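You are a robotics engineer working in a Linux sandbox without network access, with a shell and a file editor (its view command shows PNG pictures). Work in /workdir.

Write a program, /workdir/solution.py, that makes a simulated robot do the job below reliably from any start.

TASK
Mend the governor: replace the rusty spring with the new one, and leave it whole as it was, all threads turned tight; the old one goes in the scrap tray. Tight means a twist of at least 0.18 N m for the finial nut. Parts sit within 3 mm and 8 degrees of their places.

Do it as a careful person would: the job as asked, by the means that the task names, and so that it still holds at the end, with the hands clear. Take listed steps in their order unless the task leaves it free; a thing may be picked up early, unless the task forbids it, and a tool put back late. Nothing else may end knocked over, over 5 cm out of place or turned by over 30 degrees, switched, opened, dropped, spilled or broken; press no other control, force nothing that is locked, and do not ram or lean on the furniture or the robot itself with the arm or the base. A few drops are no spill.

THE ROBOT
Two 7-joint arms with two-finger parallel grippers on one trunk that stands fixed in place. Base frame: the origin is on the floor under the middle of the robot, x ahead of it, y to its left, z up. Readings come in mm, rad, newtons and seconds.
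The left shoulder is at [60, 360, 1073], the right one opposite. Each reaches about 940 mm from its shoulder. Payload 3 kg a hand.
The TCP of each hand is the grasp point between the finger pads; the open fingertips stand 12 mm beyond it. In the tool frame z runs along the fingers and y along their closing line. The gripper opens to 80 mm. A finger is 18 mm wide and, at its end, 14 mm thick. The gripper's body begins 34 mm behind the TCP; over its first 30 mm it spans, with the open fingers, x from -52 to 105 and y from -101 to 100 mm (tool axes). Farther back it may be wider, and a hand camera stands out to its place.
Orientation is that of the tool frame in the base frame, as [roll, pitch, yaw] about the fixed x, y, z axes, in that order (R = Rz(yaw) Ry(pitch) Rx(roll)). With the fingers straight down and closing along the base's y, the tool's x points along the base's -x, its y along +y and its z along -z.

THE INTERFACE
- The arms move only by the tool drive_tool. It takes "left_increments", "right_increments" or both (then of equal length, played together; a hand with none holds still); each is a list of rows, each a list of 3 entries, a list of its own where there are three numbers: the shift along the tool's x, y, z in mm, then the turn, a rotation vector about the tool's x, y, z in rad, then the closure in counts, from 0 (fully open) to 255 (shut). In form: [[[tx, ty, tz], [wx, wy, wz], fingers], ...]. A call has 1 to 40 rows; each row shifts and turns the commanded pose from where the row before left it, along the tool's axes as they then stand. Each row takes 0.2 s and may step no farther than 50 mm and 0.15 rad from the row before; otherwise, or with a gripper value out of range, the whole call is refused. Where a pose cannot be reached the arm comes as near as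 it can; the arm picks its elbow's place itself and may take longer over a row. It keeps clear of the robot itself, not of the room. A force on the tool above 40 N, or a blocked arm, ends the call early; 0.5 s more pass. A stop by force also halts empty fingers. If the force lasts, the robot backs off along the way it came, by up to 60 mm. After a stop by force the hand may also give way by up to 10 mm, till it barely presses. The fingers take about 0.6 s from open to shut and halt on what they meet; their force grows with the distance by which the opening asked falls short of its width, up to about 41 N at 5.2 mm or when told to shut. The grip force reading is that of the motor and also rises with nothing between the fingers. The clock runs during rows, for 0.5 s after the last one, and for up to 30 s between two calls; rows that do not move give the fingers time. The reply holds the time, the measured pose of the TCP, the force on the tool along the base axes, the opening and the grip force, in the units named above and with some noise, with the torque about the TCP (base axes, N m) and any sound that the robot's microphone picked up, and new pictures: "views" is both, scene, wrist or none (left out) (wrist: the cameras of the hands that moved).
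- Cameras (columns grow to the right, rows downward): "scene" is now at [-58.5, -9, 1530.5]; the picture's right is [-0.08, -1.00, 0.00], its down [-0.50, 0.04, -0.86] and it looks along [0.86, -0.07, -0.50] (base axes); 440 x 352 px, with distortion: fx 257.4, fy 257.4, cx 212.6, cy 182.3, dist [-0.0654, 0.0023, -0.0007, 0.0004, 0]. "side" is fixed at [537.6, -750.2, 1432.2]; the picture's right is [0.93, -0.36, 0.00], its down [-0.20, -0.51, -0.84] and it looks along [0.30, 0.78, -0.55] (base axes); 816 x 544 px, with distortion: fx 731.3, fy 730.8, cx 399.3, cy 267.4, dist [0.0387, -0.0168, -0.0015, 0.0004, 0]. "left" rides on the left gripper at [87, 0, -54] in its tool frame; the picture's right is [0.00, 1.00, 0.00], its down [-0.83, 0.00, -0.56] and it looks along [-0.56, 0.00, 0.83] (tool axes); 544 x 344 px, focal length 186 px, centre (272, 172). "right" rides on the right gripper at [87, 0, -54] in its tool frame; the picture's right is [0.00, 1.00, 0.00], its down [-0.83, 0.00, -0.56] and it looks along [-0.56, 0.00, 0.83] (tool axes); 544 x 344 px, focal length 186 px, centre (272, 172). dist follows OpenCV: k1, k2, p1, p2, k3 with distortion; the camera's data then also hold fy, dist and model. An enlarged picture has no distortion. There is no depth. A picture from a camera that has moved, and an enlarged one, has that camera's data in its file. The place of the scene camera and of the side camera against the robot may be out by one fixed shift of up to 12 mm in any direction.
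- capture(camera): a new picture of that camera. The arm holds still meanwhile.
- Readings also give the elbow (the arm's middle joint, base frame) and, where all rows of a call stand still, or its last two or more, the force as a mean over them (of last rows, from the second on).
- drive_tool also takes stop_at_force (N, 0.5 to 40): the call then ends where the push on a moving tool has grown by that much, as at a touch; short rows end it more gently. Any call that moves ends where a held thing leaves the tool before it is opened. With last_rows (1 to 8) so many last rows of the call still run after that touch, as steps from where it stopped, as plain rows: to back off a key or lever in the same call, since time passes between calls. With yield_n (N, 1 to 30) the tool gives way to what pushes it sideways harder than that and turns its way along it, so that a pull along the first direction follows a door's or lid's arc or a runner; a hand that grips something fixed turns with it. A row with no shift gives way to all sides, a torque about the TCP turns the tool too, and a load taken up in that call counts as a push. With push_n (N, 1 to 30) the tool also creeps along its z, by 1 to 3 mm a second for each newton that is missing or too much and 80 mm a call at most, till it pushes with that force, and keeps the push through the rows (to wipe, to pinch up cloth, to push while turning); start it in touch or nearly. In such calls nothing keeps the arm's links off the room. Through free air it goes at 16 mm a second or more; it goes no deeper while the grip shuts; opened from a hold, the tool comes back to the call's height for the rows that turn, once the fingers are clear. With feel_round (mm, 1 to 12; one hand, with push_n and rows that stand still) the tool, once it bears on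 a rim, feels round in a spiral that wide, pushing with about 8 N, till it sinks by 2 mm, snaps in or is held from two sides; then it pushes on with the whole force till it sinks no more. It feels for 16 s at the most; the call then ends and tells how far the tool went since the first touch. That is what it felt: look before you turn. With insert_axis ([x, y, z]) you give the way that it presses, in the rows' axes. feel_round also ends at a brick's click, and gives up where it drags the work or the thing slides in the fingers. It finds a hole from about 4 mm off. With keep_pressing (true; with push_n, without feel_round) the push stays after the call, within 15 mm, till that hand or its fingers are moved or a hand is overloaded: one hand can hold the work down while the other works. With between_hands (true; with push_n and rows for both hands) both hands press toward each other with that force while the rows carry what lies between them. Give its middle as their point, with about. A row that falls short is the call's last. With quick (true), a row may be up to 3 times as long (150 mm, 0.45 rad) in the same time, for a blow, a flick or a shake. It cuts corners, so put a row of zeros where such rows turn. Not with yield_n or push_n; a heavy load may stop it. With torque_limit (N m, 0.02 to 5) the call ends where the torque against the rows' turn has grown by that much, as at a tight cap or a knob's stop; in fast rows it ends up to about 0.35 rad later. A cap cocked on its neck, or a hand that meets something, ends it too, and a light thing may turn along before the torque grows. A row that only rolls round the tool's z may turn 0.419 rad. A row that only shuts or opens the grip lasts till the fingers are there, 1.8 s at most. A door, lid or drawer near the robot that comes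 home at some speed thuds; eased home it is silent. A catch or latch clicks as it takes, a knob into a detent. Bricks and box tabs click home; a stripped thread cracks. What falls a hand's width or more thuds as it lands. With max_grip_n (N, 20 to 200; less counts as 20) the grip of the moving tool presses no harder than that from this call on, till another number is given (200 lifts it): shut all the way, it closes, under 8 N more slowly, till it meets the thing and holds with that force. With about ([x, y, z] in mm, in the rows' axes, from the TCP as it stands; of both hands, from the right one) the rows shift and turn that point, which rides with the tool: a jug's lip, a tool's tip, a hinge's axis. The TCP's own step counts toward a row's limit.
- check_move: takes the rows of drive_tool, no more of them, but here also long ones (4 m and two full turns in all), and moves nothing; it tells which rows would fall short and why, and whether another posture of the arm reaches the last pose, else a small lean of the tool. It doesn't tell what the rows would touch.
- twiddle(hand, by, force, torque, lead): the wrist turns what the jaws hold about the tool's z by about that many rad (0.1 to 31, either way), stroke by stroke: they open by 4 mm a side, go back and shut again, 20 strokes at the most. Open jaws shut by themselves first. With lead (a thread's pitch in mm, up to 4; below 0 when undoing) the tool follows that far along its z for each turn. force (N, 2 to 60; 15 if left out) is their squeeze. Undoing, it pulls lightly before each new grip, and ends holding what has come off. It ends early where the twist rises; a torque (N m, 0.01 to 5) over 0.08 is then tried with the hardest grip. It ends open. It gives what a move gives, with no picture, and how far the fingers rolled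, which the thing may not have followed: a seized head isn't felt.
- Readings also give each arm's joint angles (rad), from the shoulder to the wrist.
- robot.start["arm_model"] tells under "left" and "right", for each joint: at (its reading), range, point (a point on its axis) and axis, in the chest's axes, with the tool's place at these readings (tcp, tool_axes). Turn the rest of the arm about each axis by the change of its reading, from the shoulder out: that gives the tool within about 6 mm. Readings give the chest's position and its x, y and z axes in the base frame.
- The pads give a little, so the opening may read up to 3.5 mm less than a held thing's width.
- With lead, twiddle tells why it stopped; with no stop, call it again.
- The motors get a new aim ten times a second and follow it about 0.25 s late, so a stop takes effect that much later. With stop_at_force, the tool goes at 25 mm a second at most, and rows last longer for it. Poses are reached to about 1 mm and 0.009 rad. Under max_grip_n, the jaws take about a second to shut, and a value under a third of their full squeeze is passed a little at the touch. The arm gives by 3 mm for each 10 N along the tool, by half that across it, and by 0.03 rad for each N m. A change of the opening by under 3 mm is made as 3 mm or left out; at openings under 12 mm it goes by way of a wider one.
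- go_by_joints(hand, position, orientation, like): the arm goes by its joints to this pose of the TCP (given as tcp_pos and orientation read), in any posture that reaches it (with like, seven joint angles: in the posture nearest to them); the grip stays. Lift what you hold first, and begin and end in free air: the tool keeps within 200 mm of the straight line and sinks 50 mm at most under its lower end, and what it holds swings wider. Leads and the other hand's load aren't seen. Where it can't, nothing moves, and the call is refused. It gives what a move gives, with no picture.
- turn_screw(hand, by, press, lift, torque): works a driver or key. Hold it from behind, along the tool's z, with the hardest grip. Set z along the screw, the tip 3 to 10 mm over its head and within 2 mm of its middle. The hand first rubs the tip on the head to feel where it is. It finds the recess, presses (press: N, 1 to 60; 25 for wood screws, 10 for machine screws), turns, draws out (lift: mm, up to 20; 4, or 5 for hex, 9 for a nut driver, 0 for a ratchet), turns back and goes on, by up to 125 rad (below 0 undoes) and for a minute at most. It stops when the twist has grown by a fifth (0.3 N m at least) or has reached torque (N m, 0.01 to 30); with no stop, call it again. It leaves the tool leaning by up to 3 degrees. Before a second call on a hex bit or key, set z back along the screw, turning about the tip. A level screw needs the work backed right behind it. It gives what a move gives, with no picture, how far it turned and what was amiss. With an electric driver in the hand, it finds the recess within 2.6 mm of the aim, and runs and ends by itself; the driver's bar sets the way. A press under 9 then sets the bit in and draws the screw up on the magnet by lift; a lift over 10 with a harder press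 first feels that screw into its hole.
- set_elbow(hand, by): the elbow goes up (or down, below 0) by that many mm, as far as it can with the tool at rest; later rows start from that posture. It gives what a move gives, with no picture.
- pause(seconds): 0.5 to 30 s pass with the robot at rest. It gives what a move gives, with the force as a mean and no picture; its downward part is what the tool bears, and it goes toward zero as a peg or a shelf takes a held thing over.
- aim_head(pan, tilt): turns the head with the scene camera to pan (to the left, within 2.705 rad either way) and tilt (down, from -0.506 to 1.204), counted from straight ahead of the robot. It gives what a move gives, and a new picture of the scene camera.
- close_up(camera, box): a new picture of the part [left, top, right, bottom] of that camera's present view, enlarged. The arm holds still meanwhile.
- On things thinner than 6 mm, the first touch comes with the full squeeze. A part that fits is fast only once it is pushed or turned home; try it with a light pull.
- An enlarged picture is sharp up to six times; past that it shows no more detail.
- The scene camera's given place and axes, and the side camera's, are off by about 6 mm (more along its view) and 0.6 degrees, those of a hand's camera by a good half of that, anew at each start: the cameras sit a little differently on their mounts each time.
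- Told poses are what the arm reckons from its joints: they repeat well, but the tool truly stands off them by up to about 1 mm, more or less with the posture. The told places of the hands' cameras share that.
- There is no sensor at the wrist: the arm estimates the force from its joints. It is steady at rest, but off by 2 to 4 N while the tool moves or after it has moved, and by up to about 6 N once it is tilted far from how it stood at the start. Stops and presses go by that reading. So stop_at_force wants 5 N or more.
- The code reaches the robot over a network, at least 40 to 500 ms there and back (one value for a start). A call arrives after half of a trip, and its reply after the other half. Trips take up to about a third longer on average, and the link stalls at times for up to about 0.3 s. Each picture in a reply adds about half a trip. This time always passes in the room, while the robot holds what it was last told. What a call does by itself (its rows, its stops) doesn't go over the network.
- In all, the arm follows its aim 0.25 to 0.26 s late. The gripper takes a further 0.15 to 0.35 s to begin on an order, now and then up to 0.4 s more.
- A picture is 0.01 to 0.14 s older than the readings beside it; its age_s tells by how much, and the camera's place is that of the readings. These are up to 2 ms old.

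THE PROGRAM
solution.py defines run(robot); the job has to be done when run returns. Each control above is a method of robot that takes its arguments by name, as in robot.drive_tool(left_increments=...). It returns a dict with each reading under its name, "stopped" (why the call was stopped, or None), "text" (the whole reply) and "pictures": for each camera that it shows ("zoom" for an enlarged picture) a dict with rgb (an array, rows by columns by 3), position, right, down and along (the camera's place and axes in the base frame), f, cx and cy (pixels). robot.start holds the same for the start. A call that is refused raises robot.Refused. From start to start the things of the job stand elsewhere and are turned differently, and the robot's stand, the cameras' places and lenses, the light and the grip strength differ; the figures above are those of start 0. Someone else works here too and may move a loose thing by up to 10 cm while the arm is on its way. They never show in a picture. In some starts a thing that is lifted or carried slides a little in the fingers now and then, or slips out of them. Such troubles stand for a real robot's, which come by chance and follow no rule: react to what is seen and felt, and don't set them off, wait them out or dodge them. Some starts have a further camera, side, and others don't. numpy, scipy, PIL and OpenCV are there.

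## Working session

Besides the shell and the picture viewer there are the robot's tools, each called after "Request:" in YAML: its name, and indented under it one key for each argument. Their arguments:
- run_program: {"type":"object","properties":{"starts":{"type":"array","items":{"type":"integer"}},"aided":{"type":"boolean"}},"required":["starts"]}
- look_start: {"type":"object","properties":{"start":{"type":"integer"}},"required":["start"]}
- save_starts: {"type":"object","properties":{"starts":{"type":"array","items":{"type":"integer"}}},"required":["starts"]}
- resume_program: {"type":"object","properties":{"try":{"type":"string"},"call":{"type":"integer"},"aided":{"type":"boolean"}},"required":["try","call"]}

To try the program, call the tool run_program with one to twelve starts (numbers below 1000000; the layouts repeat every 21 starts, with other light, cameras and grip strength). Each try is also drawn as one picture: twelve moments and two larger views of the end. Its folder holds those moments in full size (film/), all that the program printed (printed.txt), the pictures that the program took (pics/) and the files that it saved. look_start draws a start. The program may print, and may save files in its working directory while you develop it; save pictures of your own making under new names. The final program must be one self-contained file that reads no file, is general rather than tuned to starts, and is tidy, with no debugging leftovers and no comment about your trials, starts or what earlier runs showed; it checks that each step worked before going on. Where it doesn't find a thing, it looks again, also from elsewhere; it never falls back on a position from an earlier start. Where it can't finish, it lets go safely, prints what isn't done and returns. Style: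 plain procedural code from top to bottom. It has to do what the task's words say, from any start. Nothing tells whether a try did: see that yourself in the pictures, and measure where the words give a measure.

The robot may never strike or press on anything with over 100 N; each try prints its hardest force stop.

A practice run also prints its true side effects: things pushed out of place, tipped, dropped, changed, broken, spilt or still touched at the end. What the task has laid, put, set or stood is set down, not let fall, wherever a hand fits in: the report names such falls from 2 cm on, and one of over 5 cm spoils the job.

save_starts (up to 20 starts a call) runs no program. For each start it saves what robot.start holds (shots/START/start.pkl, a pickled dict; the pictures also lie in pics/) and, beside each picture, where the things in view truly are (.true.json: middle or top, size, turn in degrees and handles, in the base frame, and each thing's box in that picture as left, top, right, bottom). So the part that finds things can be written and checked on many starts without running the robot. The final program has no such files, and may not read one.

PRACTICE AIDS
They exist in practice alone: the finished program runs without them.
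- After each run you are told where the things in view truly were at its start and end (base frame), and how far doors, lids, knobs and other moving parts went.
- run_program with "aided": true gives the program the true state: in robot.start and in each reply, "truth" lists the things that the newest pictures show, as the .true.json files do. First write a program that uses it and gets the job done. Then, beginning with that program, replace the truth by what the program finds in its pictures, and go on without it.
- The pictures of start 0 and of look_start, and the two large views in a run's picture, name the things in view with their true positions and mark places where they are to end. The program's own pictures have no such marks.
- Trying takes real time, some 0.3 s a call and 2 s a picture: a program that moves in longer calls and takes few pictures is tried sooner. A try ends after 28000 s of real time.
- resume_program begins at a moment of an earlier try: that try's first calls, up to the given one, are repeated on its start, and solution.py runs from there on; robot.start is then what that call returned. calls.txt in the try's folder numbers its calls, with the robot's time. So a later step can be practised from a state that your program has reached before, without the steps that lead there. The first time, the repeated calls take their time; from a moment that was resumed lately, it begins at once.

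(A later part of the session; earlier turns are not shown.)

```bash
cd /workdir; ls dev dev/src; wc -l dev/src/*.py; cat dev/mk.sh; cat dev/src/10_head.py dev/src/20_geom.py
```

```text
dev:
col.py
dbg.py
drops.py
fake.py
grid.py
ik0.py
last.sh
lib0.py
list.py
mk.sh
mont.py
off.py
s1.py
show.sh
src
src_v0
src_v1
src_v2
src_v3
src_v4
src_v5
src_v6
src_v7
t1.py
t10.py
t11.py
t2.py
t3.py
t4.py
t5.py
t6.py
t7.py
t8.py
t9.py
t_84.py
t_bare.py
t_cf.py
t_cf2.py
t_coarse.py
t_conf.py
t_dim.py
t_dims.py
t_dump.py
t_eye.py
t_fits.py
t_flip.py
t_follow.py
t_gov.py
t_hand.py
t_inhand.py
t_l0.py
t_lost.py
t_lost2.py
t_lying.py
t_map.py
t_off.py
t_one.py
t_opt.py
t_opt2.py
t_ortho.py
t_plan.py
t_push.py
t_push2.py
t_push3.py
t_push4.py
t_push5.py
t_rough.py
t_s0.py
t_search.py
t_search2.py
t_search3.py
t_self.py
t_self2.py
t_sunk.py
t_sw.py
t_swing.py
t_tip.py
t_why.py
tile.py
vis.py
x_base.py
x_flick.py

dev/src:
10_head.py
20_geom.py
30_arm.py
35_model.py
40_vision.py
42_fit.py
44_map.py
50_motion.py
55_look.py
60_steps.py
   45 dev/src/10_head.py
   53 dev/src/20_geom.py
  121 dev/src/30_arm.py
  110 dev/src/35_model.py
   63 dev/src/40_vision.py
  172 dev/src/42_fit.py
  108 dev/src/44_map.py
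  192 dev/src/50_motion.py
  196 dev/src/55_look.py
  534 dev/src/60_steps.py
 1594 total
#!/bin/bash
cd /workdir
if [ "$1" = final ]; then cat dev/src/*.py > solution.py; else cat dev/src/*.py dev/dbg.py "$@" > solution.py; fi
python -m py_compile solution.py && (python -m pyflakes solution.py 2>/dev/null || true)
"""Mends the governor: the rusty spring comes out, the new one goes in, the nut is turned tight.

Lengths are in mm, forces in N. A pose is a 4x4 matrix in the base frame. A part's own frame
has its origin in the middle of its foot and z along its bore.
"""
from contextlib import suppress
from functools import cache
from itertools import chain, islice, product
from types import SimpleNamespace

import cv2
import numpy as np
from scipy import ndimage
from scipy.spatial import cKDTree
from scipy.spatial.transform import Rotation

UP = np.array([0.0, 0.0, 1.0])

# The things of the job. seat: the height of the foot over the bench when assembled; radius: where
# the fingers take it; period: the turn after which it looks the same; rests: the tilts at which it
# can lie; lean: the tilt from which it still drops back on its foot; grips: the hand's tilt against
# the bore, the height taken, and how far the hand stays back.
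SPRING = dict(seat=72, length=27, radius=10.8, period=0, rests=(0, 90), lean=14,
              grips=[(50, 25, 0), (57, 25, 0), (80, 18, 7), (70, 19, 7), (90, 18, 7), (60, 19, 7), (50, 19, 7),
                     (0, 25, 0), (12, 25, 0), (22, 25, 0), (35, 25, 0)])
THINGS = {
    "rusty spring": SimpleNamespace(colour="copper", **SPRING),
    "new spring": SimpleNamespace(colour="blue", **SPRING),
    "sleeve": SimpleNamespace(colour="copper", seat=100, length=20, radius=12.8, period=0, rests=(0, 90), lean=30,
                              grips=[(48, 20, 0), (80, 11, 5), (65, 12, 5), (48, 13, 6), (90, 10, 5), (0, 18, 0),
                                     (25, 18, 0)]),
    "head": SimpleNamespace(colour="brass", seat=120, length=52, radius=12.0, period=120, rests=(0, 60, 111), lean=14,
                            grips=[(0, 53, 0), (25, 51, 0), (50, 49, 2), (70, 48, 5), (80, 47, 5), (90, 47, 5)]),
    "nut": SimpleNamespace(colour="brass", seat=172, length=26, radius=13.5, period=0, rests=(0, 90, 132), lean=44,
                           grips=[(0, 14, 0), (20, 12, 3), (42, 8, 7), (65, 6, 5), (80, 6, 5), (90, 6, 5),
                                  (110, 6, 5), (132, 6, 5)]),
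    "tray": SimpleNamespace(colour="red", length=23, radius=65.0, period=180, rests=(0,)),
}
SPINDLE_TIP = 182       # over the bench
PITCH, THREAD = 1.25, 7   # of the nut's thread, and how far the nut goes down it
TWIST = 0.2             # N m that the nut has to stand
HOVER = 45              # the hand stands back by this much for its last look at a part
WIDE = 44               # the opening for a rough pinch
SURE = 0.6              # so much of a model's outline has to be seen for the thing to count as found
HUES = {"brass": (30, 52), "copper": (12, 31), "warm": (14, 52), "red": (-14, 12), "blue": (200, 232)}


# ---------------------------------------------------------------- geometry

def pose_at(place=(0, 0, 0), turn=(0, 0, 0)):
    pose = np.eye(4)
    pose[:3, :3] = Rotation.from_rotvec(turn).as_matrix()
    pose[:3, 3] = place
    return pose


def carried(pose, points):
    """The points of a thing that stands at this pose."""
    return points @ pose[:3, :3].T + pose[:3, 3]


def shifted(pose, shift):
    moved = pose.copy()
    moved[:3, 3] += shift
    return moved


def hand_pose(place, heading, tilt):
    """The tool with its camera toward the heading and its fingers leaning that way (degrees)."""
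    turned = pose_at(place, UP * np.radians(heading))
    return turned @ pose_at(turn=(0, -np.radians(tilt), 0)) @ pose_at(turn=(np.pi, 0, 0))


def leaning(axis):
    """The shortest turn that takes the vertical to this axis."""
    normal = np.cross(UP, axis)
    return normal / (np.linalg.norm(normal) + 1e-12) * np.arctan2(np.linalg.norm(normal), axis[2])


def tilt_of(pose):
    return np.degrees(np.arccos(np.clip(pose[2, 2], -1, 1)))


def bearing(vectors):
    return np.arctan2(vectors[..., 1], vectors[..., 0])


def wrapped(angle, period=2 * np.pi):
    return (angle + period / 2) % period - period / 2


def ring(radius, height, count=24):
    angles = np.arange(count) * 2 * np.pi / count
    return np.column_stack([radius * np.cos(angles), radius * np.sin(angles), np.full(count, height)])


def lattice(*axes):
    return np.stack(np.meshgrid(*axes, indexing="ij"), axis=-1).astype(float)
```

```bash
cd /workdir; cat dev/src/60_steps.py | head -420
```

```text
# ---------------------------------------------------------------- choosing grips and places

def grip_of(tilt, height, back):
    """The hand's pose in the part's frame."""
    return hand_pose(UP * height, 0, tilt) @ pose_at(-back * UP)


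def grips_of(name):
    """The part's grips, first with the hand's camera on top, then with the hand turned over."""
    return [grip_of(*numbers) @ pose_at(turn=roll * UP) for roll, numbers in product((0, np.pi), THINGS[name].grips)]


def opening_for(name):
    return 2 * THINGS[name].radius + 15


def rise_from(job, pose):
    """How far a part has to go straight up from this pose to be free."""
    return job.bench + SPINDLE_TIP + 14 - pose[2, 3] if on_spindle(job, pose) else 30.0


def holds(job, name, poses, grip):
    """Those of the part's poses in which the hand can have it by this grip, the roomiest first."""
    gone = [other for other, pose in job.places.items()
            if on_spindle(job, pose) and THINGS[other].seat >= THINGS[name].seat]
    hands = [pose @ grip for pose in poses]
    return [poses[i] for i in ranked(job, hands, opening_for(name), solids(job, name, *gone), rise_from(job, poses[0]))]


def seats(job, name, grip):
    """The poses in which this grip lets the working hand seat the part; the nut is turned from above."""
    if job.hand != job.main or (name == "nut" and grip[2, 2] > -0.99):
        return []
    return holds(job, name, alike(name, seat_of(job, name)), grip)


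def can_roll(name, place):
    """Springs and sleeve roll when they lie, and either of their ends can then be the top."""
    return THINGS[name].rests == (0, 90) and tilt_of(place) > 60


def grasps(job, name, place, grips):
    """Yields the part's pose at this place with one of the grips that takes it there."""
    poses = alike(name, place)
    if can_roll(name, place):
        poses += alike(name, place @ pose_at(UP * THINGS[name].length, (np.pi, 0, 0)))
    for grip in grips:
        for pose in holds(job, name, poses, grip)[:9:3]:
            yield pose, grip


def true_grasps(job, name):
    """Yields the grasps for the part where it is, those first with which it can be seated."""
    others = []
    for pose, grip in grasps(job, name, job.places[name], grips_of(name)):
        if seats(job, name, grip):
            yield pose, grip
        elif not on_spindle(job, pose):
            others.append((pose, grip))
    yield from others


def hands_at(point, opening):
    """Hand poses at the point with every heading, upright and leaning every way, and their fingertips' corners."""
    leans = np.vstack([(0, 0, 0)] + [ring(np.radians(lean), 0, 36) for lean in (8, 14, 20, 26, 32, 38, 44)])
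    hands = np.array([pose_at(point, lean) for lean in leans])[:, None] @ [
        hand_pose((0, 0, 0), heading, 0) for heading in range(0, 360, 15)]
    hands = hands.reshape(-1, 4, 4)
    corners = box_corners(finger_boxes(opening)[::2]).reshape(-1, 3)
    return hands, corners @ hands[:, :3, :3].transpose(0, 2, 1) + point


def rough_grasps(job, name):
    """Yields pinches from any side, the head by its highest ball; they serve only to move the part."""
    place = job.places[name]
    cores = carried(place, BALL_CENTRES if name == "head" else shape_of(name)[0][0].mean(0)[None])
    hands, tips = hands_at(cores[cores[:, 2].argmax()], WIDE)
    back = np.maximum((tips[..., 2].min(1) - lowest_of(name, place) - 2.5) / hands[:, 2, 2], 0)
    usable = (back < 10) & (np.abs(hands[:, 2, 1]) < 0.45) & (not on_spindle(job, place))
    if name == "head":
        usable &= np.abs(hands[:, :3, 1] @ place[:3, 2]) < 0.4
    for aside in (0, 5, -5) if usable.any() else ():
        near = [hand @ pose_at((aside, 0, -distance)) for hand, distance in zip(hands[usable], back[usable])]
        for i in ranked(job, near, WIDE, solids(job), 30, -back[usable] / 8)[:15:3]:
            yield place, np.linalg.inv(place) @ near[i]


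def ways_to_room(job, name):
    """Free ways for the part over the bench, the roomiest first: direction, length, and whether it can then be taken.

    A part that can roll goes only along its axis or across it.
    """
    place, things = job.places[name], solids(job, name)
    solid, middle = solid_of(name, place), middle_of(name, place)
    ways = carried(pose_at(turn=UP * bearing(place[:3, 2])), ring(1, 0, 4 if can_roll(name, place) else 12))
    cells, rated = bench_cells(job), []
    for length, forward in product((90, 55, 30, 15), ways):
        shift = length * forward
        gaps = [gap_between(solid + [*forward * part, 0], things) for part in np.arange(length, 10, -10)]
        bare = job.bare.ravel()[np.linalg.norm(cells - middle - shift, axis=2).argmin()]
        if min(gaps) > -1 and (bare > 25 or length < 40):
            there = SimpleNamespace(**{**vars(job), "places": {**job.places, name: shifted(place, shift)}})
            helps = next(chain(true_grasps(there, name), rough_grasps(there, name)), None) is not None
            rated.append((min(gaps[0], 40) + 15 * forward @ toward_shoulder(job, middle), forward, length, helps))
    return [entry[1:] for entry in sorted(rated, key=lambda entry: -entry[0])]


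def poses_behind(job, name, forward):
    """The poses that the shut hand can take just behind the part, as low as may be."""
    place = job.places[name]
    solid, (hands, tips) = solid_of(name, place), hands_at(middle_of(name, place), 0)
    offsets = np.column_stack([-12 * hands[:, :2, 2], lowest_of(name, place) - tips[..., 2].min(1)])
    behind = (solid[:, :3] @ forward - solid[:, 3]).min() - 5 - ((tips + offsets[:, None]) @ forward).max(1)
    offsets += np.outer(behind, forward)
    for height in (3, 6):
        poses = [shifted(hand, offset + height * UP) for hand, offset in zip(hands, offsets)]
        order = ranked(job, poses, 0, solids(job, name), 30)
        if order:
            break
    return [poses[i] for i in order]


def pushes(job, name):
    """Yields the shut hand's first and last pose for a push, and whether it is a flick.

    Where the hand can't follow a part that rolls to a better place, a short, rising flick sets it
    rolling, if need be with a swing of the wrist.
    """
    place, things, ways = job.places[name], solids(job, name), ways_to_room(job, name)
    rolling = [forward for forward, length, _ in ways
               if length == 30 and can_roll(name, place) and abs(forward @ place[:3, 2]) < 0.1
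               and np.linalg.norm(middle_of(name, place) + 180 * forward - job.stand[:3, 3]) < 210]
    flicks = sorted(product(range(15, 24), (0, 0.05, 0.13)), key=lambda flick: 60 * flick[1] - flick[0])
    strokes = [(forward, 5 + length, 0, 0) for forward, length, helps in ways if helps]
    strokes += [(forward, run, run, swing) for run, swing in flicks for forward in rolling]
    strokes += [(forward, 5 + length, 0, 0) for forward, length, helps in ways if not helps]
    starts_for = cache(lambda *forward: poses_behind(job, name, np.array(forward)))
    for forward, run, climb, swing in strokes:
        starts = starts_for(*forward)
        ends = [pose_at(start[:3, 3] + run * forward + climb * UP, swing * np.cross(forward, UP))
                @ shifted(start, -start[:3, 3]) for start in starts]
        for i in ranked(job, ends, 0, things, 30)[:20] if starts else ():
            if all(ranked(job, [pose], 0, things, 30) for pose in way(starts[i], ends[i], 15)):
                yield starts[i], ends[i], climb > 0
                break


def parking_spots(job, name):
    """Bare spots near the governor, the best first.

    They leave room for the head and round the new spring, and lie apart from those that this part has had.
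    """
    cells, bare = bench_cells(job)[::4, ::4].reshape(-1, 3), job.bare[::4, ::4].ravel()
    size = 38 if name == "head" else 14
    distance = np.linalg.norm(cells - job.stand[:3, 3], axis=1)
    usable = (bare > size + 4) & (distance > 75) & (distance < 200)
    cells, bare, distance = cells[usable], bare[usable] - size, distance[usable]
    taken, wanted = solids(job, name), [job.tall, balls_at(job.tried_spots, 40)]
    if name == "nut" and on_spindle(job, job.places.get("head", job.stand)):
        wanted += [balls_at(spot + 20 * UP, 45) for spot in parking_spots(job, "head")[:1]]
    if not on_spindle(job, job.places.get("new spring", seat_of(job, "new spring"))):
        room = lattice([-20, 20], np.arange(-90, 91, 30), [-60, -110, -160, -210])
        wanted += [balls_at(carried(pose @ grip, room), 25)
                   for pose, grip in islice(true_grasps(job, "new spring"), 1)]
    free, spare = (np.array([gap_between(balls_at(cell + 20 * UP, size), balls) for cell in cells])
                   for balls in (taken, np.vstack(wanted)))
    reach = np.linalg.norm((cells - job.arms[job.main].points[0])[:, :2], axis=1)
    merit = (np.minimum(bare, 30) + np.minimum(free, 45) + 2 * np.minimum(spare, 20)
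             - 0.1 * distance - 0.3 * np.maximum(np.abs(reach - 600) - 80, 0))
    return [cells[i] for i in np.argsort(-merit) if free[i] > 8]


def leavings(job, name, spot, tilt):
    """The poses in which the held part can be let down on the spot, tilted away from the hand."""
    grip = np.linalg.inv(job.in_hand)
    hanging = [resting(name, spot + 4 * UP, heading, np.copysign(tilt, grip[0, 2])) for heading in range(0, 360, 10)]
    return [shifted(pose, -4 * UP) for pose in holds(job, name, hanging, grip)[:4:3]]


def parking_poses(job, name):
    """Yields poses in which to leave the held part, as upright as can be.

    First come those from which it can be seated, then those from which it can be set more upright.
    """
    hand, part, spots = job.hand, THINGS[name], parking_spots(job, name)
    tilts = [tilt_of(held_pose(job))] if job.rough else [0, part.lean / 2, part.lean, *part.rests[1:]]
    take_arm(job, job.main)
    seating = [grip for grip in grips_of(name) if seats(job, name, grip)]
    take_arm(job, hand)
    for aim, tilt, spot in product(("seat", "right", None), tilts, spots[:40:2] + spots[40:200:8]):
        grips = seating if aim == "seat" else [grip_of(*numbers) for numbers in part.grips if numbers[0] < tilt + 5]
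        for pose in leavings(job, name, spot, tilt):
            settled = pose if tilt > part.lean else resting(name, spot, np.degrees(bearing(pose[:3, 0])), 0)
            take_arm(job, job.main)
            useful = aim is None or next(grasps(job, name, settled, grips), None)
            take_arm(job, hand)
            if useful:
                yield pose


def tray_poses(job, name):
    """Yields poses in the middle of the tray, the part leaning no more than the hand needs."""
    for tilt in (14, 30, 50, 90):
        yield from leavings(job, name, job.places["tray"][:3, 3] + 4 * UP, tilt)


# ---------------------------------------------------------------- handling the parts

def held_pose(job):
    return tool_pose(job) @ job.in_hand


def holding(job):
    """Tells whether the part is still between the fingers; if it is gone, they open."""
    if job.held:
        width = reading(job, "grip_width")
        if not (12 < width < WIDE - 4 if job.rough else abs(width - 2 * THINGS[job.held].radius) < 4):
            print(f"The {job.held} is not in the fingers.")
            job.held, job.lost_over_spindle = None, np.linalg.norm((held_pose(job) - job.stand)[:2, 3]) < 40
            set_opening(job, WIDE if job.rough else 40)
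    return job.held is not None


def rise(job, height, **options):
    return move_straight(job, shifted(tool_pose(job), height * UP), **options)


def hover_for(job, hand):
    """Where the hand waits before and after this pose: back along its fingers or, for lack of room, above it."""
    back = hand @ pose_at(-HOVER * UP)
    return back if ranked(job, [back], float(reading(job, "grip_width")), solids(job), 1) else shifted(hand, HOVER * UP)


def back_off(job):
    move_straight(job, hover_for(job, tool_pose(job)), 12)


def let_go(job):
    """Opens and backs off. A part that was let go leaning has to be found anew, any other is looked at."""
    name, pose, job.held = job.held, held_pose(job), None
    set_opening(job, opening_for(name))
    back_off(job)
    job.lost_over_spindle = on_spindle(job, pose)
    if tilt_of(pose) < 6 and not job.rough:
        job.places[name] = pose
        confirm(job, name)


def spin_to_middle(job):
    """The turn of the upright hand that brings its wrist to the middle of its range."""
    return (job.arm.limits[6].mean() - reading(job, "joint angles")[6]) * np.sign(job.arm.axes[6, 2])


def turn_nut(job, angle, **options):
    """Turns the nut down (up, if below 0) by this angle at most, the hand keeping level with it.

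    Ends holding it, and tells whether the twist stopped it.
    """
    height, turned = held_pose(job)[2, 3] - job.bench, 0.0
    for _ in range(8):
        reply = call(job, "twiddle", hand=job.hand, by=min(max(angle, -12.5), 12.5),
                     lead=PITCH if angle > 0 else -PITCH, **options)
        if reading(job, "grip_width") < 2 * THINGS["nut"].radius + 3:
            break
        job.arm.closure = closure_for(opening_for("nut"))
        turned += reply["fingers rolled"]
        foot = np.clip(height - turned * PITCH / (2 * np.pi), THINGS["nut"].seat, THINGS["nut"].seat + THREAD)
        grip, spin = grip_of(*THINGS["nut"].grips[0]), spin_to_middle(job)
        level = pose_at(job.stand[:3, 3] + foot * UP, UP * (spin_of(tool_pose(job)) + spin)) @ grip
        drive(job, rows_along(job, way(tool_pose(job), level, 5, spin)))
        lift_elbow(job)
        job.in_hand = np.linalg.inv(grip)
        if reply["stopped"] or turned / angle > 0.9:
            break
    set_opening(job, 0)
    return "torque" in (reply["stopped"] or "")


def nudge(job, name):
    """Pushes a part that no hand can take toward more room; either way it then has to be found anew."""
    for _ in able_arms(job, pushes, name) if not on_spindle(job, job.places[name]) else ():
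        set_opening(job, 0)
        for start, end, flick in islice(pushes(job, name), 6):
            if travel(job, shifted(start, 30 * UP), start):
                if not move_straight(job, start, 4, stop_at_force=8):
                    drive(job, rows_along(job, [start, end] if flick else way(start, end, 6)))
                move_straight(job, shifted(tool_pose(job), 30 * UP + 0.1 * (start - end)[:3, 3]))
                del job.places[name]
                job.lost_over_spindle = False
                return
    job.misses, job.lost_over_spindle = job.misses + 1, on_spindle(job, job.places.pop(name))
    if job.misses > 3:
        raise RuntimeError(f"neither hand finds a way to the {name}")


def approach(job, name):
    """Brings a hand to hover before the part and returns the grip; after misses it passes over the best."""
    for job.rough, ways, opening in ((False, true_grasps, opening_for(name)), (True, rough_grasps, WIDE)):
        for _ in able_arms(job, ways, name):
            if job.hand == job.helper and not learn_eye(job, name):
                return None
            set_opening(job, opening)
            choices = islice(ways(job, name), 15)
            for pose, grip in chain(list(islice(choices, job.misses + 1))[::-1], choices):
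                if travel(job, hover_for(job, pose @ grip), pose @ grip):
                    job.places[name] = pose
                    return grip
    nudge(job, name)
    return None


def heed_clutter(job, name, pose):
    """The fingers were stopped short of the part: whatever else was seen lying round it counts as solid from now on."""
    known = np.vstack([solids(job), solid_of(name, pose)])
    around = job.clutter[np.linalg.norm(job.clutter[:, :3] - middle_of(name, pose), axis=1) < 70]
    job.tall = np.vstack([job.tall, *[ball for ball in around if gap_between(ball[None], known) > 3]])


def pick(job, name):
    """Tries to take the part and to lift it free; a nut on its thread is unscrewed first."""
    unwind(job)
    grip = approach(job, name)
    if grip is None:
        return
    if not on_spindle(job, job.places[name]) and not confirm(job, name):
        job.misses += 1
        return
    move_straight(job, hover_for(job, job.places[name] @ grip))
    pose = job.places.pop(name)
    move_straight(job, pose @ grip, 6, stop_at_force=8)
    miss = (np.linalg.inv(tool_pose(job)) @ pose @ grip)[:3, 3]
    if np.linalg.norm(miss) < 4:
        set_opening(job, 0)
        job.held, job.in_hand = name, shifted(np.linalg.inv(grip), miss * [1, 0, 1])
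    elif job.misses:
        heed_clutter(job, name, pose)
    if not holding(job):
        job.misses, job.lost_over_spindle = job.misses + 1, on_spindle(job, pose)
        back_off(job)
        return
    if name == "nut" and on_spindle(job, pose) and (job.misses or height_over_seat(job, name, pose) < THREAD - 2):
        turn_nut(job, -65, force=22)
    goal = pose[2, 3] + rise_from(job, pose)
    for _ in range(3):
        if not holding(job) or not rise(job, goal - held_pose(job)[2, 3], stride=10, stop_at_force=15):
            return
    job.misses += 1
    if holding(job):
        let_go(job)


def check_grip(job):
    """Looks how the part sits between the fingers, and tells whether that is much as it was."""
    tool, pose = tool_pose(job), held_pose(job)
    views = [look(job, middle_of(job.held, pose), 20 + span_of(job.held))]
    seen, found = best_pose(job.held, views, [pose], [1.5, 0, 1.5, 0, 0.05, 0], tool[:3, :3])
    if found < SURE:
        swivels = [tool @ pose_at(turn=(0, angle, 0)) @ job.in_hand for angle in np.linspace(-0.8, 0.8, 9)]
        swivelled, better = best_pose(job.held, views, swivels, [2, 0, 2, 0, 0.15, 0], tool[:3, :3])
        if better > SURE + 0.2:
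            seen, found = swivelled, better
    if found < SURE - 0.15:
        return True
    job.in_hand = np.linalg.inv(tool) @ seen
    return seen[:3, 2] @ pose[:3, 2] > 0.99


def carry(job, goals):
    """Brings the held part over the first of these poses that it can reach, and returns that one."""
    for goal in islice(goals, 12):
        above, grip = shifted(goal, UP * rise_from(job, goal)), np.linalg.inv(job.in_hand)
        arrived = travel(job, above @ grip, goal @ grip)
        if not holding(job) or (arrived and not job.rough and not check_grip(job)):
            return None
        if arrived:
            move_straight(job, above @ np.linalg.inv(job.in_hand))
            return goal if holding(job) else None
    return None


def lower(job, goal):
    """Lets the held part down till it bears on something; returns how high over the goal it is then."""
    for _ in range(3):
        before = held_pose(job)[2, 3] - goal[2, 3]
        rise(job, -before - 4, stride=3, stop_at_force=6)
        after = held_pose(job)[2, 3] - goal[2, 3]
        if not holding(job) or after < 2 or before - after < 2:
            break
    return after


def set_down(job, goals):
    """Sets the held part down at one of these poses; where something is in the way, it notes that."""
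    goal = carry(job, goals)
    if goal is None:
        return
    job.tried_spots.append(goal[:3, 3])
    height = lower(job, goal)
    if holding(job) and height > (25 if job.rough else 8):
        job.bare = np.minimum(job.bare, np.linalg.norm((bench_cells(job) - goal[:3, 3])[..., :2], axis=2) - 20)
        rise(job, 30)
    elif holding(job):
        let_go(job)


def feel_for_hole(job):
    down = tool_pose(job)[:3, :3].T @ -UP
    drive(job, [[[0, 0, 0], [0, 0, 0], job.arm.closure]] * 3, push_n=8, feel_round=4, insert_axis=down.tolist())


def tighten(job):
    """Starts the gripped nut under a light press, screws it down and gives it a last, firmer turn.

    Tells whether it then stands the twist.
    """
    rolls = [-0.15] * int(spin_to_middle(job) / 0.15) + [0.15] * 15
    drive(job, [[[0, 0, 0], [0, 0, roll], job.arm.closure] for roll in rolls], push_n=6)
    for _ in range(3):
```

```bash
cd /workdir; cat dev/src/60_steps.py | sed -n 420,540p; cat dev/src/50_motion.py
```

```text
    for _ in range(3):
        for angle, force, torque in ((52, 22, TWIST), (0.6, 60, 1.4 * TWIST), (0.3, 60, TWIST)):
            stands = holding(job) and turn_nut(job, angle, force=force, torque=torque)
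        if stands:
            break
    return stands


def put_on_spindle(job, name):
    """Lets the held part down the spindle to its seat, or the nut onto its thread and screws it down."""
    goal = carry(job, seats(job, name, np.linalg.inv(job.in_hand))[::2])
    if goal is None:
        return
    if name == "nut":
        goal = shifted(goal, UP * THREAD)
    for _ in range(5):
        height = lower(job, goal)
        if height < 1.5 or not holding(job):
            break
        feel_for_hole(job)
        if held_pose(job)[2, 3] > goal[2, 3] + height - 1 or not on_spindle(job, held_pose(job)):
            break
    off = (held_pose(job) - goal)[:3, 3]
    if holding(job) and (off[2] > (2 if name == "nut" else 8) or np.linalg.norm(off[:2]) > 6):
        rise(job, rise_from(job, goal) - off[2], stride=10, stop_at_force=15)
        return
    if holding(job) and name == "nut":
        job.tight = tighten(job)
    if holding(job):
        let_go(job)


def put_in_tray(job, name):
    """Makes sure where the tray is, and sets the held part down in it."""
    tray = job.places["tray"]
    pose, found = best_pose("tray", two_views(job, "tray", middle_of("tray", tray), 215), [tray], [6, 6, 0, 0, 0, 0.1])
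    if found > SURE:
        job.places["tray"] = pose
    else:
        job.lost_over_spindle = False
        find(job, "tray")
    if holding(job):
        set_down(job, tray_poses(job, name))


def has_arrived(job, name, target):
    pose = job.places[name]
    if target == "bench":
        return not on_spindle(job, pose)
    if target == "tray":
        local = carried(np.linalg.inv(job.places["tray"]), middle_of(name, pose))
        return (np.abs(local) < TRAY - [10, 10, 0]).all()
    turn = np.degrees(bearing(pose[:3, 0]) - bearing(seat_of(job, name)[:3, 0]))
    if not on_spindle(job, pose) or (name == "head" and abs(wrapped(turn, 120)) > 4.5):
        return False
    height = abs(height_over_seat(job, name, pose))
    return height < 3 and job.tight if name == "nut" else height < 4.5


def bring(job, name, target):
    """Gets the part to the bench, the tray or the spindle. If its grip doesn't serve, it is put down and taken anew."""
    job.misses, job.tried_spots, tries = 0, [], 0
    for _ in range(30):
        if not holding(job):
            if name not in job.places:
                change_arm(job, job.main)
                find(job, name)
            if has_arrived(job, name, target):
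                return
            pick(job, name)
            tries = 3 if job.rough else 0
        elif target == "tray" and tries < 3:
            put_in_tray(job, name)
            tries += 1
        elif target == "spindle" and tries < 3 and seats(job, name, np.linalg.inv(job.in_hand)):
            put_on_spindle(job, name)
            tries += 1
        else:
            set_down(job, parking_poses(job, name))
    raise RuntimeError(f"the {name} doesn't get to the {target}")


def give_up(job):
    """Sets down what the hand still holds: on a bare spot, or else right where it is."""
    if holding(job):
        set_down(job, parking_poses(job, job.held))
    if holding(job):
        lower(job, job.stand)
    if holding(job):
        let_go(job)


# ---------------------------------------------------------------- the job

def run(robot):
    hands = ("left", "right")
    job = SimpleNamespace(robot=robot, readings=robot.start,
                          arms={hand: arm_model(robot.start, hand) for hand in hands},
                          eyes={hand: eye_of(robot.start, hand) for hand in hands},
                          stand=pose_at(), tall=np.zeros((0, 4)), clutter=np.zeros((0, 4)), places={},
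                          tried_spots=[], held=None, rough=False, tight=False, lost_over_spindle=False)
    steps = [("nut", "bench"), ("head", "bench"), ("sleeve", "bench"), ("rusty spring", "tray"),
             ("new spring", "spindle"), ("sleeve", "spindle"), ("head", "spindle"), ("nut", "spindle")]
    try:
        views = find_governor(job)
        find(job, "tray", views)
        find(job, "new spring", views)
        while steps:
            bring(job, *steps[0])
            del steps[0]
        print("The governor is mended.")
    except (RuntimeError, robot.Refused) as trouble:
        print(f"Stopped: {trouble}. Not done:", ", ".join(f"{name} to the {target}" for name, target in steps))
        give_up(job)
    rest_arm(job)


# ---------------------------------------------------------------- moving

def call(job, control, **arguments):
    reply = getattr(job.robot, control)(**arguments)
    if "t" in reply:
        job.readings = reply
    return reply


def reading(job, name):
    return np.array(job.readings[f"{job.hand}_{name}"], float)


def tool_pose(job):
    return pose_at(reading(job, "tcp_pos"), Rotation.from_euler("xyz", reading(job, "orientation")).as_rotvec())


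def way(start, goal, stride, spin=0.0):
    """Poses in even steps from start to goal; the hand rolls the way round that is nearest to spin."""
    first, last = leaning(-start[:3, 2]), leaning(-goal[:3, 2])
    spin += wrapped(spin_of(goal) - spin_of(start) - spin)
    shift = goal[:3, 3] - start[:3, 3]
    count = int(max(np.linalg.norm(shift) / stride, (abs(spin) + np.linalg.norm(last - first)) / 0.13)) + 1
    return [pose_at(start[:3, 3] + part * shift, first + part * (last - first))
            @ hand_pose((0, 0, 0), np.degrees(spin_of(start) + part * spin), 0)
            for part in np.linspace(0, 1, count + 1)]


def rows_along(job, poses):
    steps = [np.linalg.inv(before) @ after for before, after in zip(poses, poses[1:])]
    return [[step[:3, 3].tolist(), Rotation.from_matrix(step[:3, :3]).as_rotvec().tolist(), job.arm.closure]
            for step in steps]


def drive(job, rows, **options):
    """Plays the rows and returns why they were stopped, or None."""
    for first in range(0, len(rows), 40):
        reply = call(job, "drive_tool", **{f"{job.hand}_increments": rows[first:first + 40]}, **options)
        if reply["stopped"]:
            return reply["stopped"]
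    return None


def move_straight(job, goal, stride=20, **options):
    return drive(job, rows_along(job, way(tool_pose(job), goal, stride)), **options)


def closure_for(opening):
    return int(round(255 * (1 - opening / 80)))


def set_opening(job, opening):
    job.arm.closure = closure_for(opening)
    drive(job, [[[0, 0, 0], [0, 0, 0], job.arm.closure]])


def within_reach(job, poses):
    """Asks the robot whether the arm would follow these poses, which begin at its present one."""
    keep = np.unique(np.linspace(0, len(poses) - 1, 40).round().astype(int))
    reply = job.robot.check_move(**{f"{job.hand}_increments": rows_along(job, [poses[i] for i in keep])})
    return not reply.get(f"{job.hand} hand would fall short")


def way_is_free(job, legs, things):
    """Follows the legs with the arm's model and tries hand, arm and load against the things.

    The first leg, which rises, may be as tight as its start; those that go across keep more room.
    """
    joints, opening, room = reading(job, "joint angles")[None], float(reading(job, "grip_width")), [1.0]
    at_start = clearances(job, legs[0][0], joints[0], opening, things)
    for leg, needed in zip(legs, (np.minimum(at_start, 0) - 1, 6, 6, 6, -1)):
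        for pose in leg[1:]:
            joints, room = postures(job.arm, pose[None], joints, 6, 0.0 if room[0] > 0.15 else 0.7)
            if room[0] < -0.3 or (clearances(job, pose, joints[0], opening, things) < needed).any():
                return False
            if job.held and gap_between(solid_of(job.held, pose @ job.in_hand), things) < np.max(needed):
                return False
    return True


def toward_shoulder(job, point):
    line = (job.arm.points[0] - point) * [1, 1, 0]
    return line / np.linalg.norm(line)


def raised(job, pose, level):
    """The pose lifted to this level at least, and drawn in as far as the arm's length then asks."""
    lifted = shifted(pose, UP * max(level - pose[2, 3], 0))
    before, after = (carried(each, -207 * UP) - job.arm.points[0] for each in (pose, lifted))
    flat_reach = np.sqrt(max(max(790 ** 2, before @ before) - after[2] ** 2, 0))
    return shifted(lifted, max(np.linalg.norm(after[:2]) - flat_reach, 0) * toward_shoulder(job, pose[:3, 3]))


def plan_route(job, goal, onward):
    """Legs that go up, across and down to the goal, no higher than needed; None if there are none."""
    start, things, shoulder = tool_pose(job), solids(job), job.arm.points[0]
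    joints, _ = natural_postures(job.arm, goal[None])
    spin = (joints[0, 6] - reading(job, "joint angles")[6]) * np.sign(job.arm.axes[6, 2])
    spin += wrapped(bearing(goal[:3, 3] - shoulder) - bearing(start[:3, 3] - shoulder))
    lowest = max(min(start[2, 3], goal[2, 3]), job.bench + 100)
    for draw, level in product((0, 100), np.arange(lowest, max(lowest, job.bench + 340) + 1, 30)):
        high = [raised(job, pose, level) for pose in (start, goal)]
        drawn = [shifted(pose, draw * toward_shoulder(job, pose[:3, 3])) for pose in high]
        stops = [start, high[0], *drawn, high[1], goal]
        stride = 20 if job.held or level < job.bench + 280 else 35
        legs = [way(stops[i], stops[i + 1], stride, spin if i == 2 else 0.0) for i in range(5)]
        poses = [start] + [pose for leg in legs + [way(goal, onward, 20)] for pose in leg[1:]]
        if way_is_free(job, legs, things) and within_reach(job, poses):
            return [leg for leg in legs if not np.allclose(leg[0], leg[-1], atol=1e-3)]
    return None


def lift_elbow(job):
    """The elbow drifts aside as the hand rolls; this brings it back up."""
    joints, room = natural_postures(job.arm, tool_pose(job)[None])
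    sunk = arm_chain(job.arm, joints)[1][0, 3] - arm_chain(job.arm, reading(job, "joint angles")[None])[1][0, 3]
    if room[0] > 0 and np.linalg.norm(sunk) > 70 and sunk[2] > 5:
        call(job, "set_elbow", hand=job.hand, by=float(sunk[2]))


def travel(job, goal, onward=None):
    """Goes through free air to the goal, if the arm could go onward from there; tells whether it arrived."""
    lift_elbow(job)
    legs = plan_route(job, goal, goal if onward is None else onward)
    if legs is None:
        return False
    for leg in legs:
        if drive(job, rows_along(job, leg)):
            return False
    return np.linalg.norm(tool_pose(job)[:3, 3] - goal[:3, 3]) < 5


def ranked(job, poses, opening, things, lift=0.0, wishes=0.0):
    """The indices of the poses that the hand can take and rise from, the roomiest first."""
    poses = np.array(poses)
    corners = box_corners(np.concatenate([HAND_BOXES, finger_boxes(opening)])).reshape(-1, 3)
    clear = np.flatnonzero((poses[:, 2, :3] @ corners.T).min(1) + poses[:, 2, 3] > job.bench + 1)
    if not len(clear):
        return []
    poses, wishes = poses[clear], np.broadcast_to(wishes, len(poses))[clear]
    joints, room = natural_postures(job.arm, poses)
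    if lift:
        room = np.minimum(room, postures(job.arm, poses + pose_at(lift * UP) - np.eye(4), joints, 15)[1])
        things = np.vstack([things - [0, 0, drop, 0] for drop in range(0, 121, 15)])
        things = things[things[:, 2] > job.bench]
    gaps = np.array([clearances(job, pose, angles, opening, things).min() if spare > 0.03 else -1.0
                     for pose, angles, spare in zip(poses, joints, room)])
    roll = np.abs(joints[:, 6] - reading(job, "joint angles")[6])
    merit = np.sqrt(np.clip(gaps, 0, 15) / 15) + np.minimum(room, 0.5) * 1.5 - 0.05 * roll + wishes
    return [clear[i] for i in np.argsort(-merit) if gaps[i] > 0]


def take_arm(job, hand):
    job.hand, job.arm = hand, job.arms[hand]


def rest_arm(job):
    """Brings the hand up and back to a place before its own shoulder."""
    side = np.sign(job.arm.points[0, 1])
    if not travel(job, hand_pose(job.arm.points[0] + [330, 20 * side, 190], 180, 0)):
        move_straight(job, raised(job, tool_pose(job), job.bench + 340), 10, stop_at_force=10)


def unwind(job):
    """If the shoulder has turned over on the way, the arm goes to its rest and there back into its usual posture."""
    swing, lift = reading(job, "joint angles")[:2]
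    if abs(swing) > 1.7 and lift < 0:
        rest_arm(job)
        usual = natural_postures(job.arm, tool_pose(job)[None])[0][0]
        with suppress(job.robot.Refused):
            call(job, "go_by_joints", hand=job.hand, position=reading(job, "tcp_pos").tolist(),
                 orientation=reading(job, "orientation").tolist(), like=usual.tolist())


def change_arm(job, hand):
    if hand != job.hand:
        rest_arm(job)
        take_arm(job, hand)


def able_arms(job, ways, *arguments):
    """Changes in turn to each arm for which ways(job, ...) has something to offer, and yields there."""
    for hand in (job.main, job.helper):
        active = job.hand
        take_arm(job, hand)
        able = next(ways(job, *arguments), None)
        take_arm(job, active)
        if able:
            change_arm(job, hand)
            yield
```

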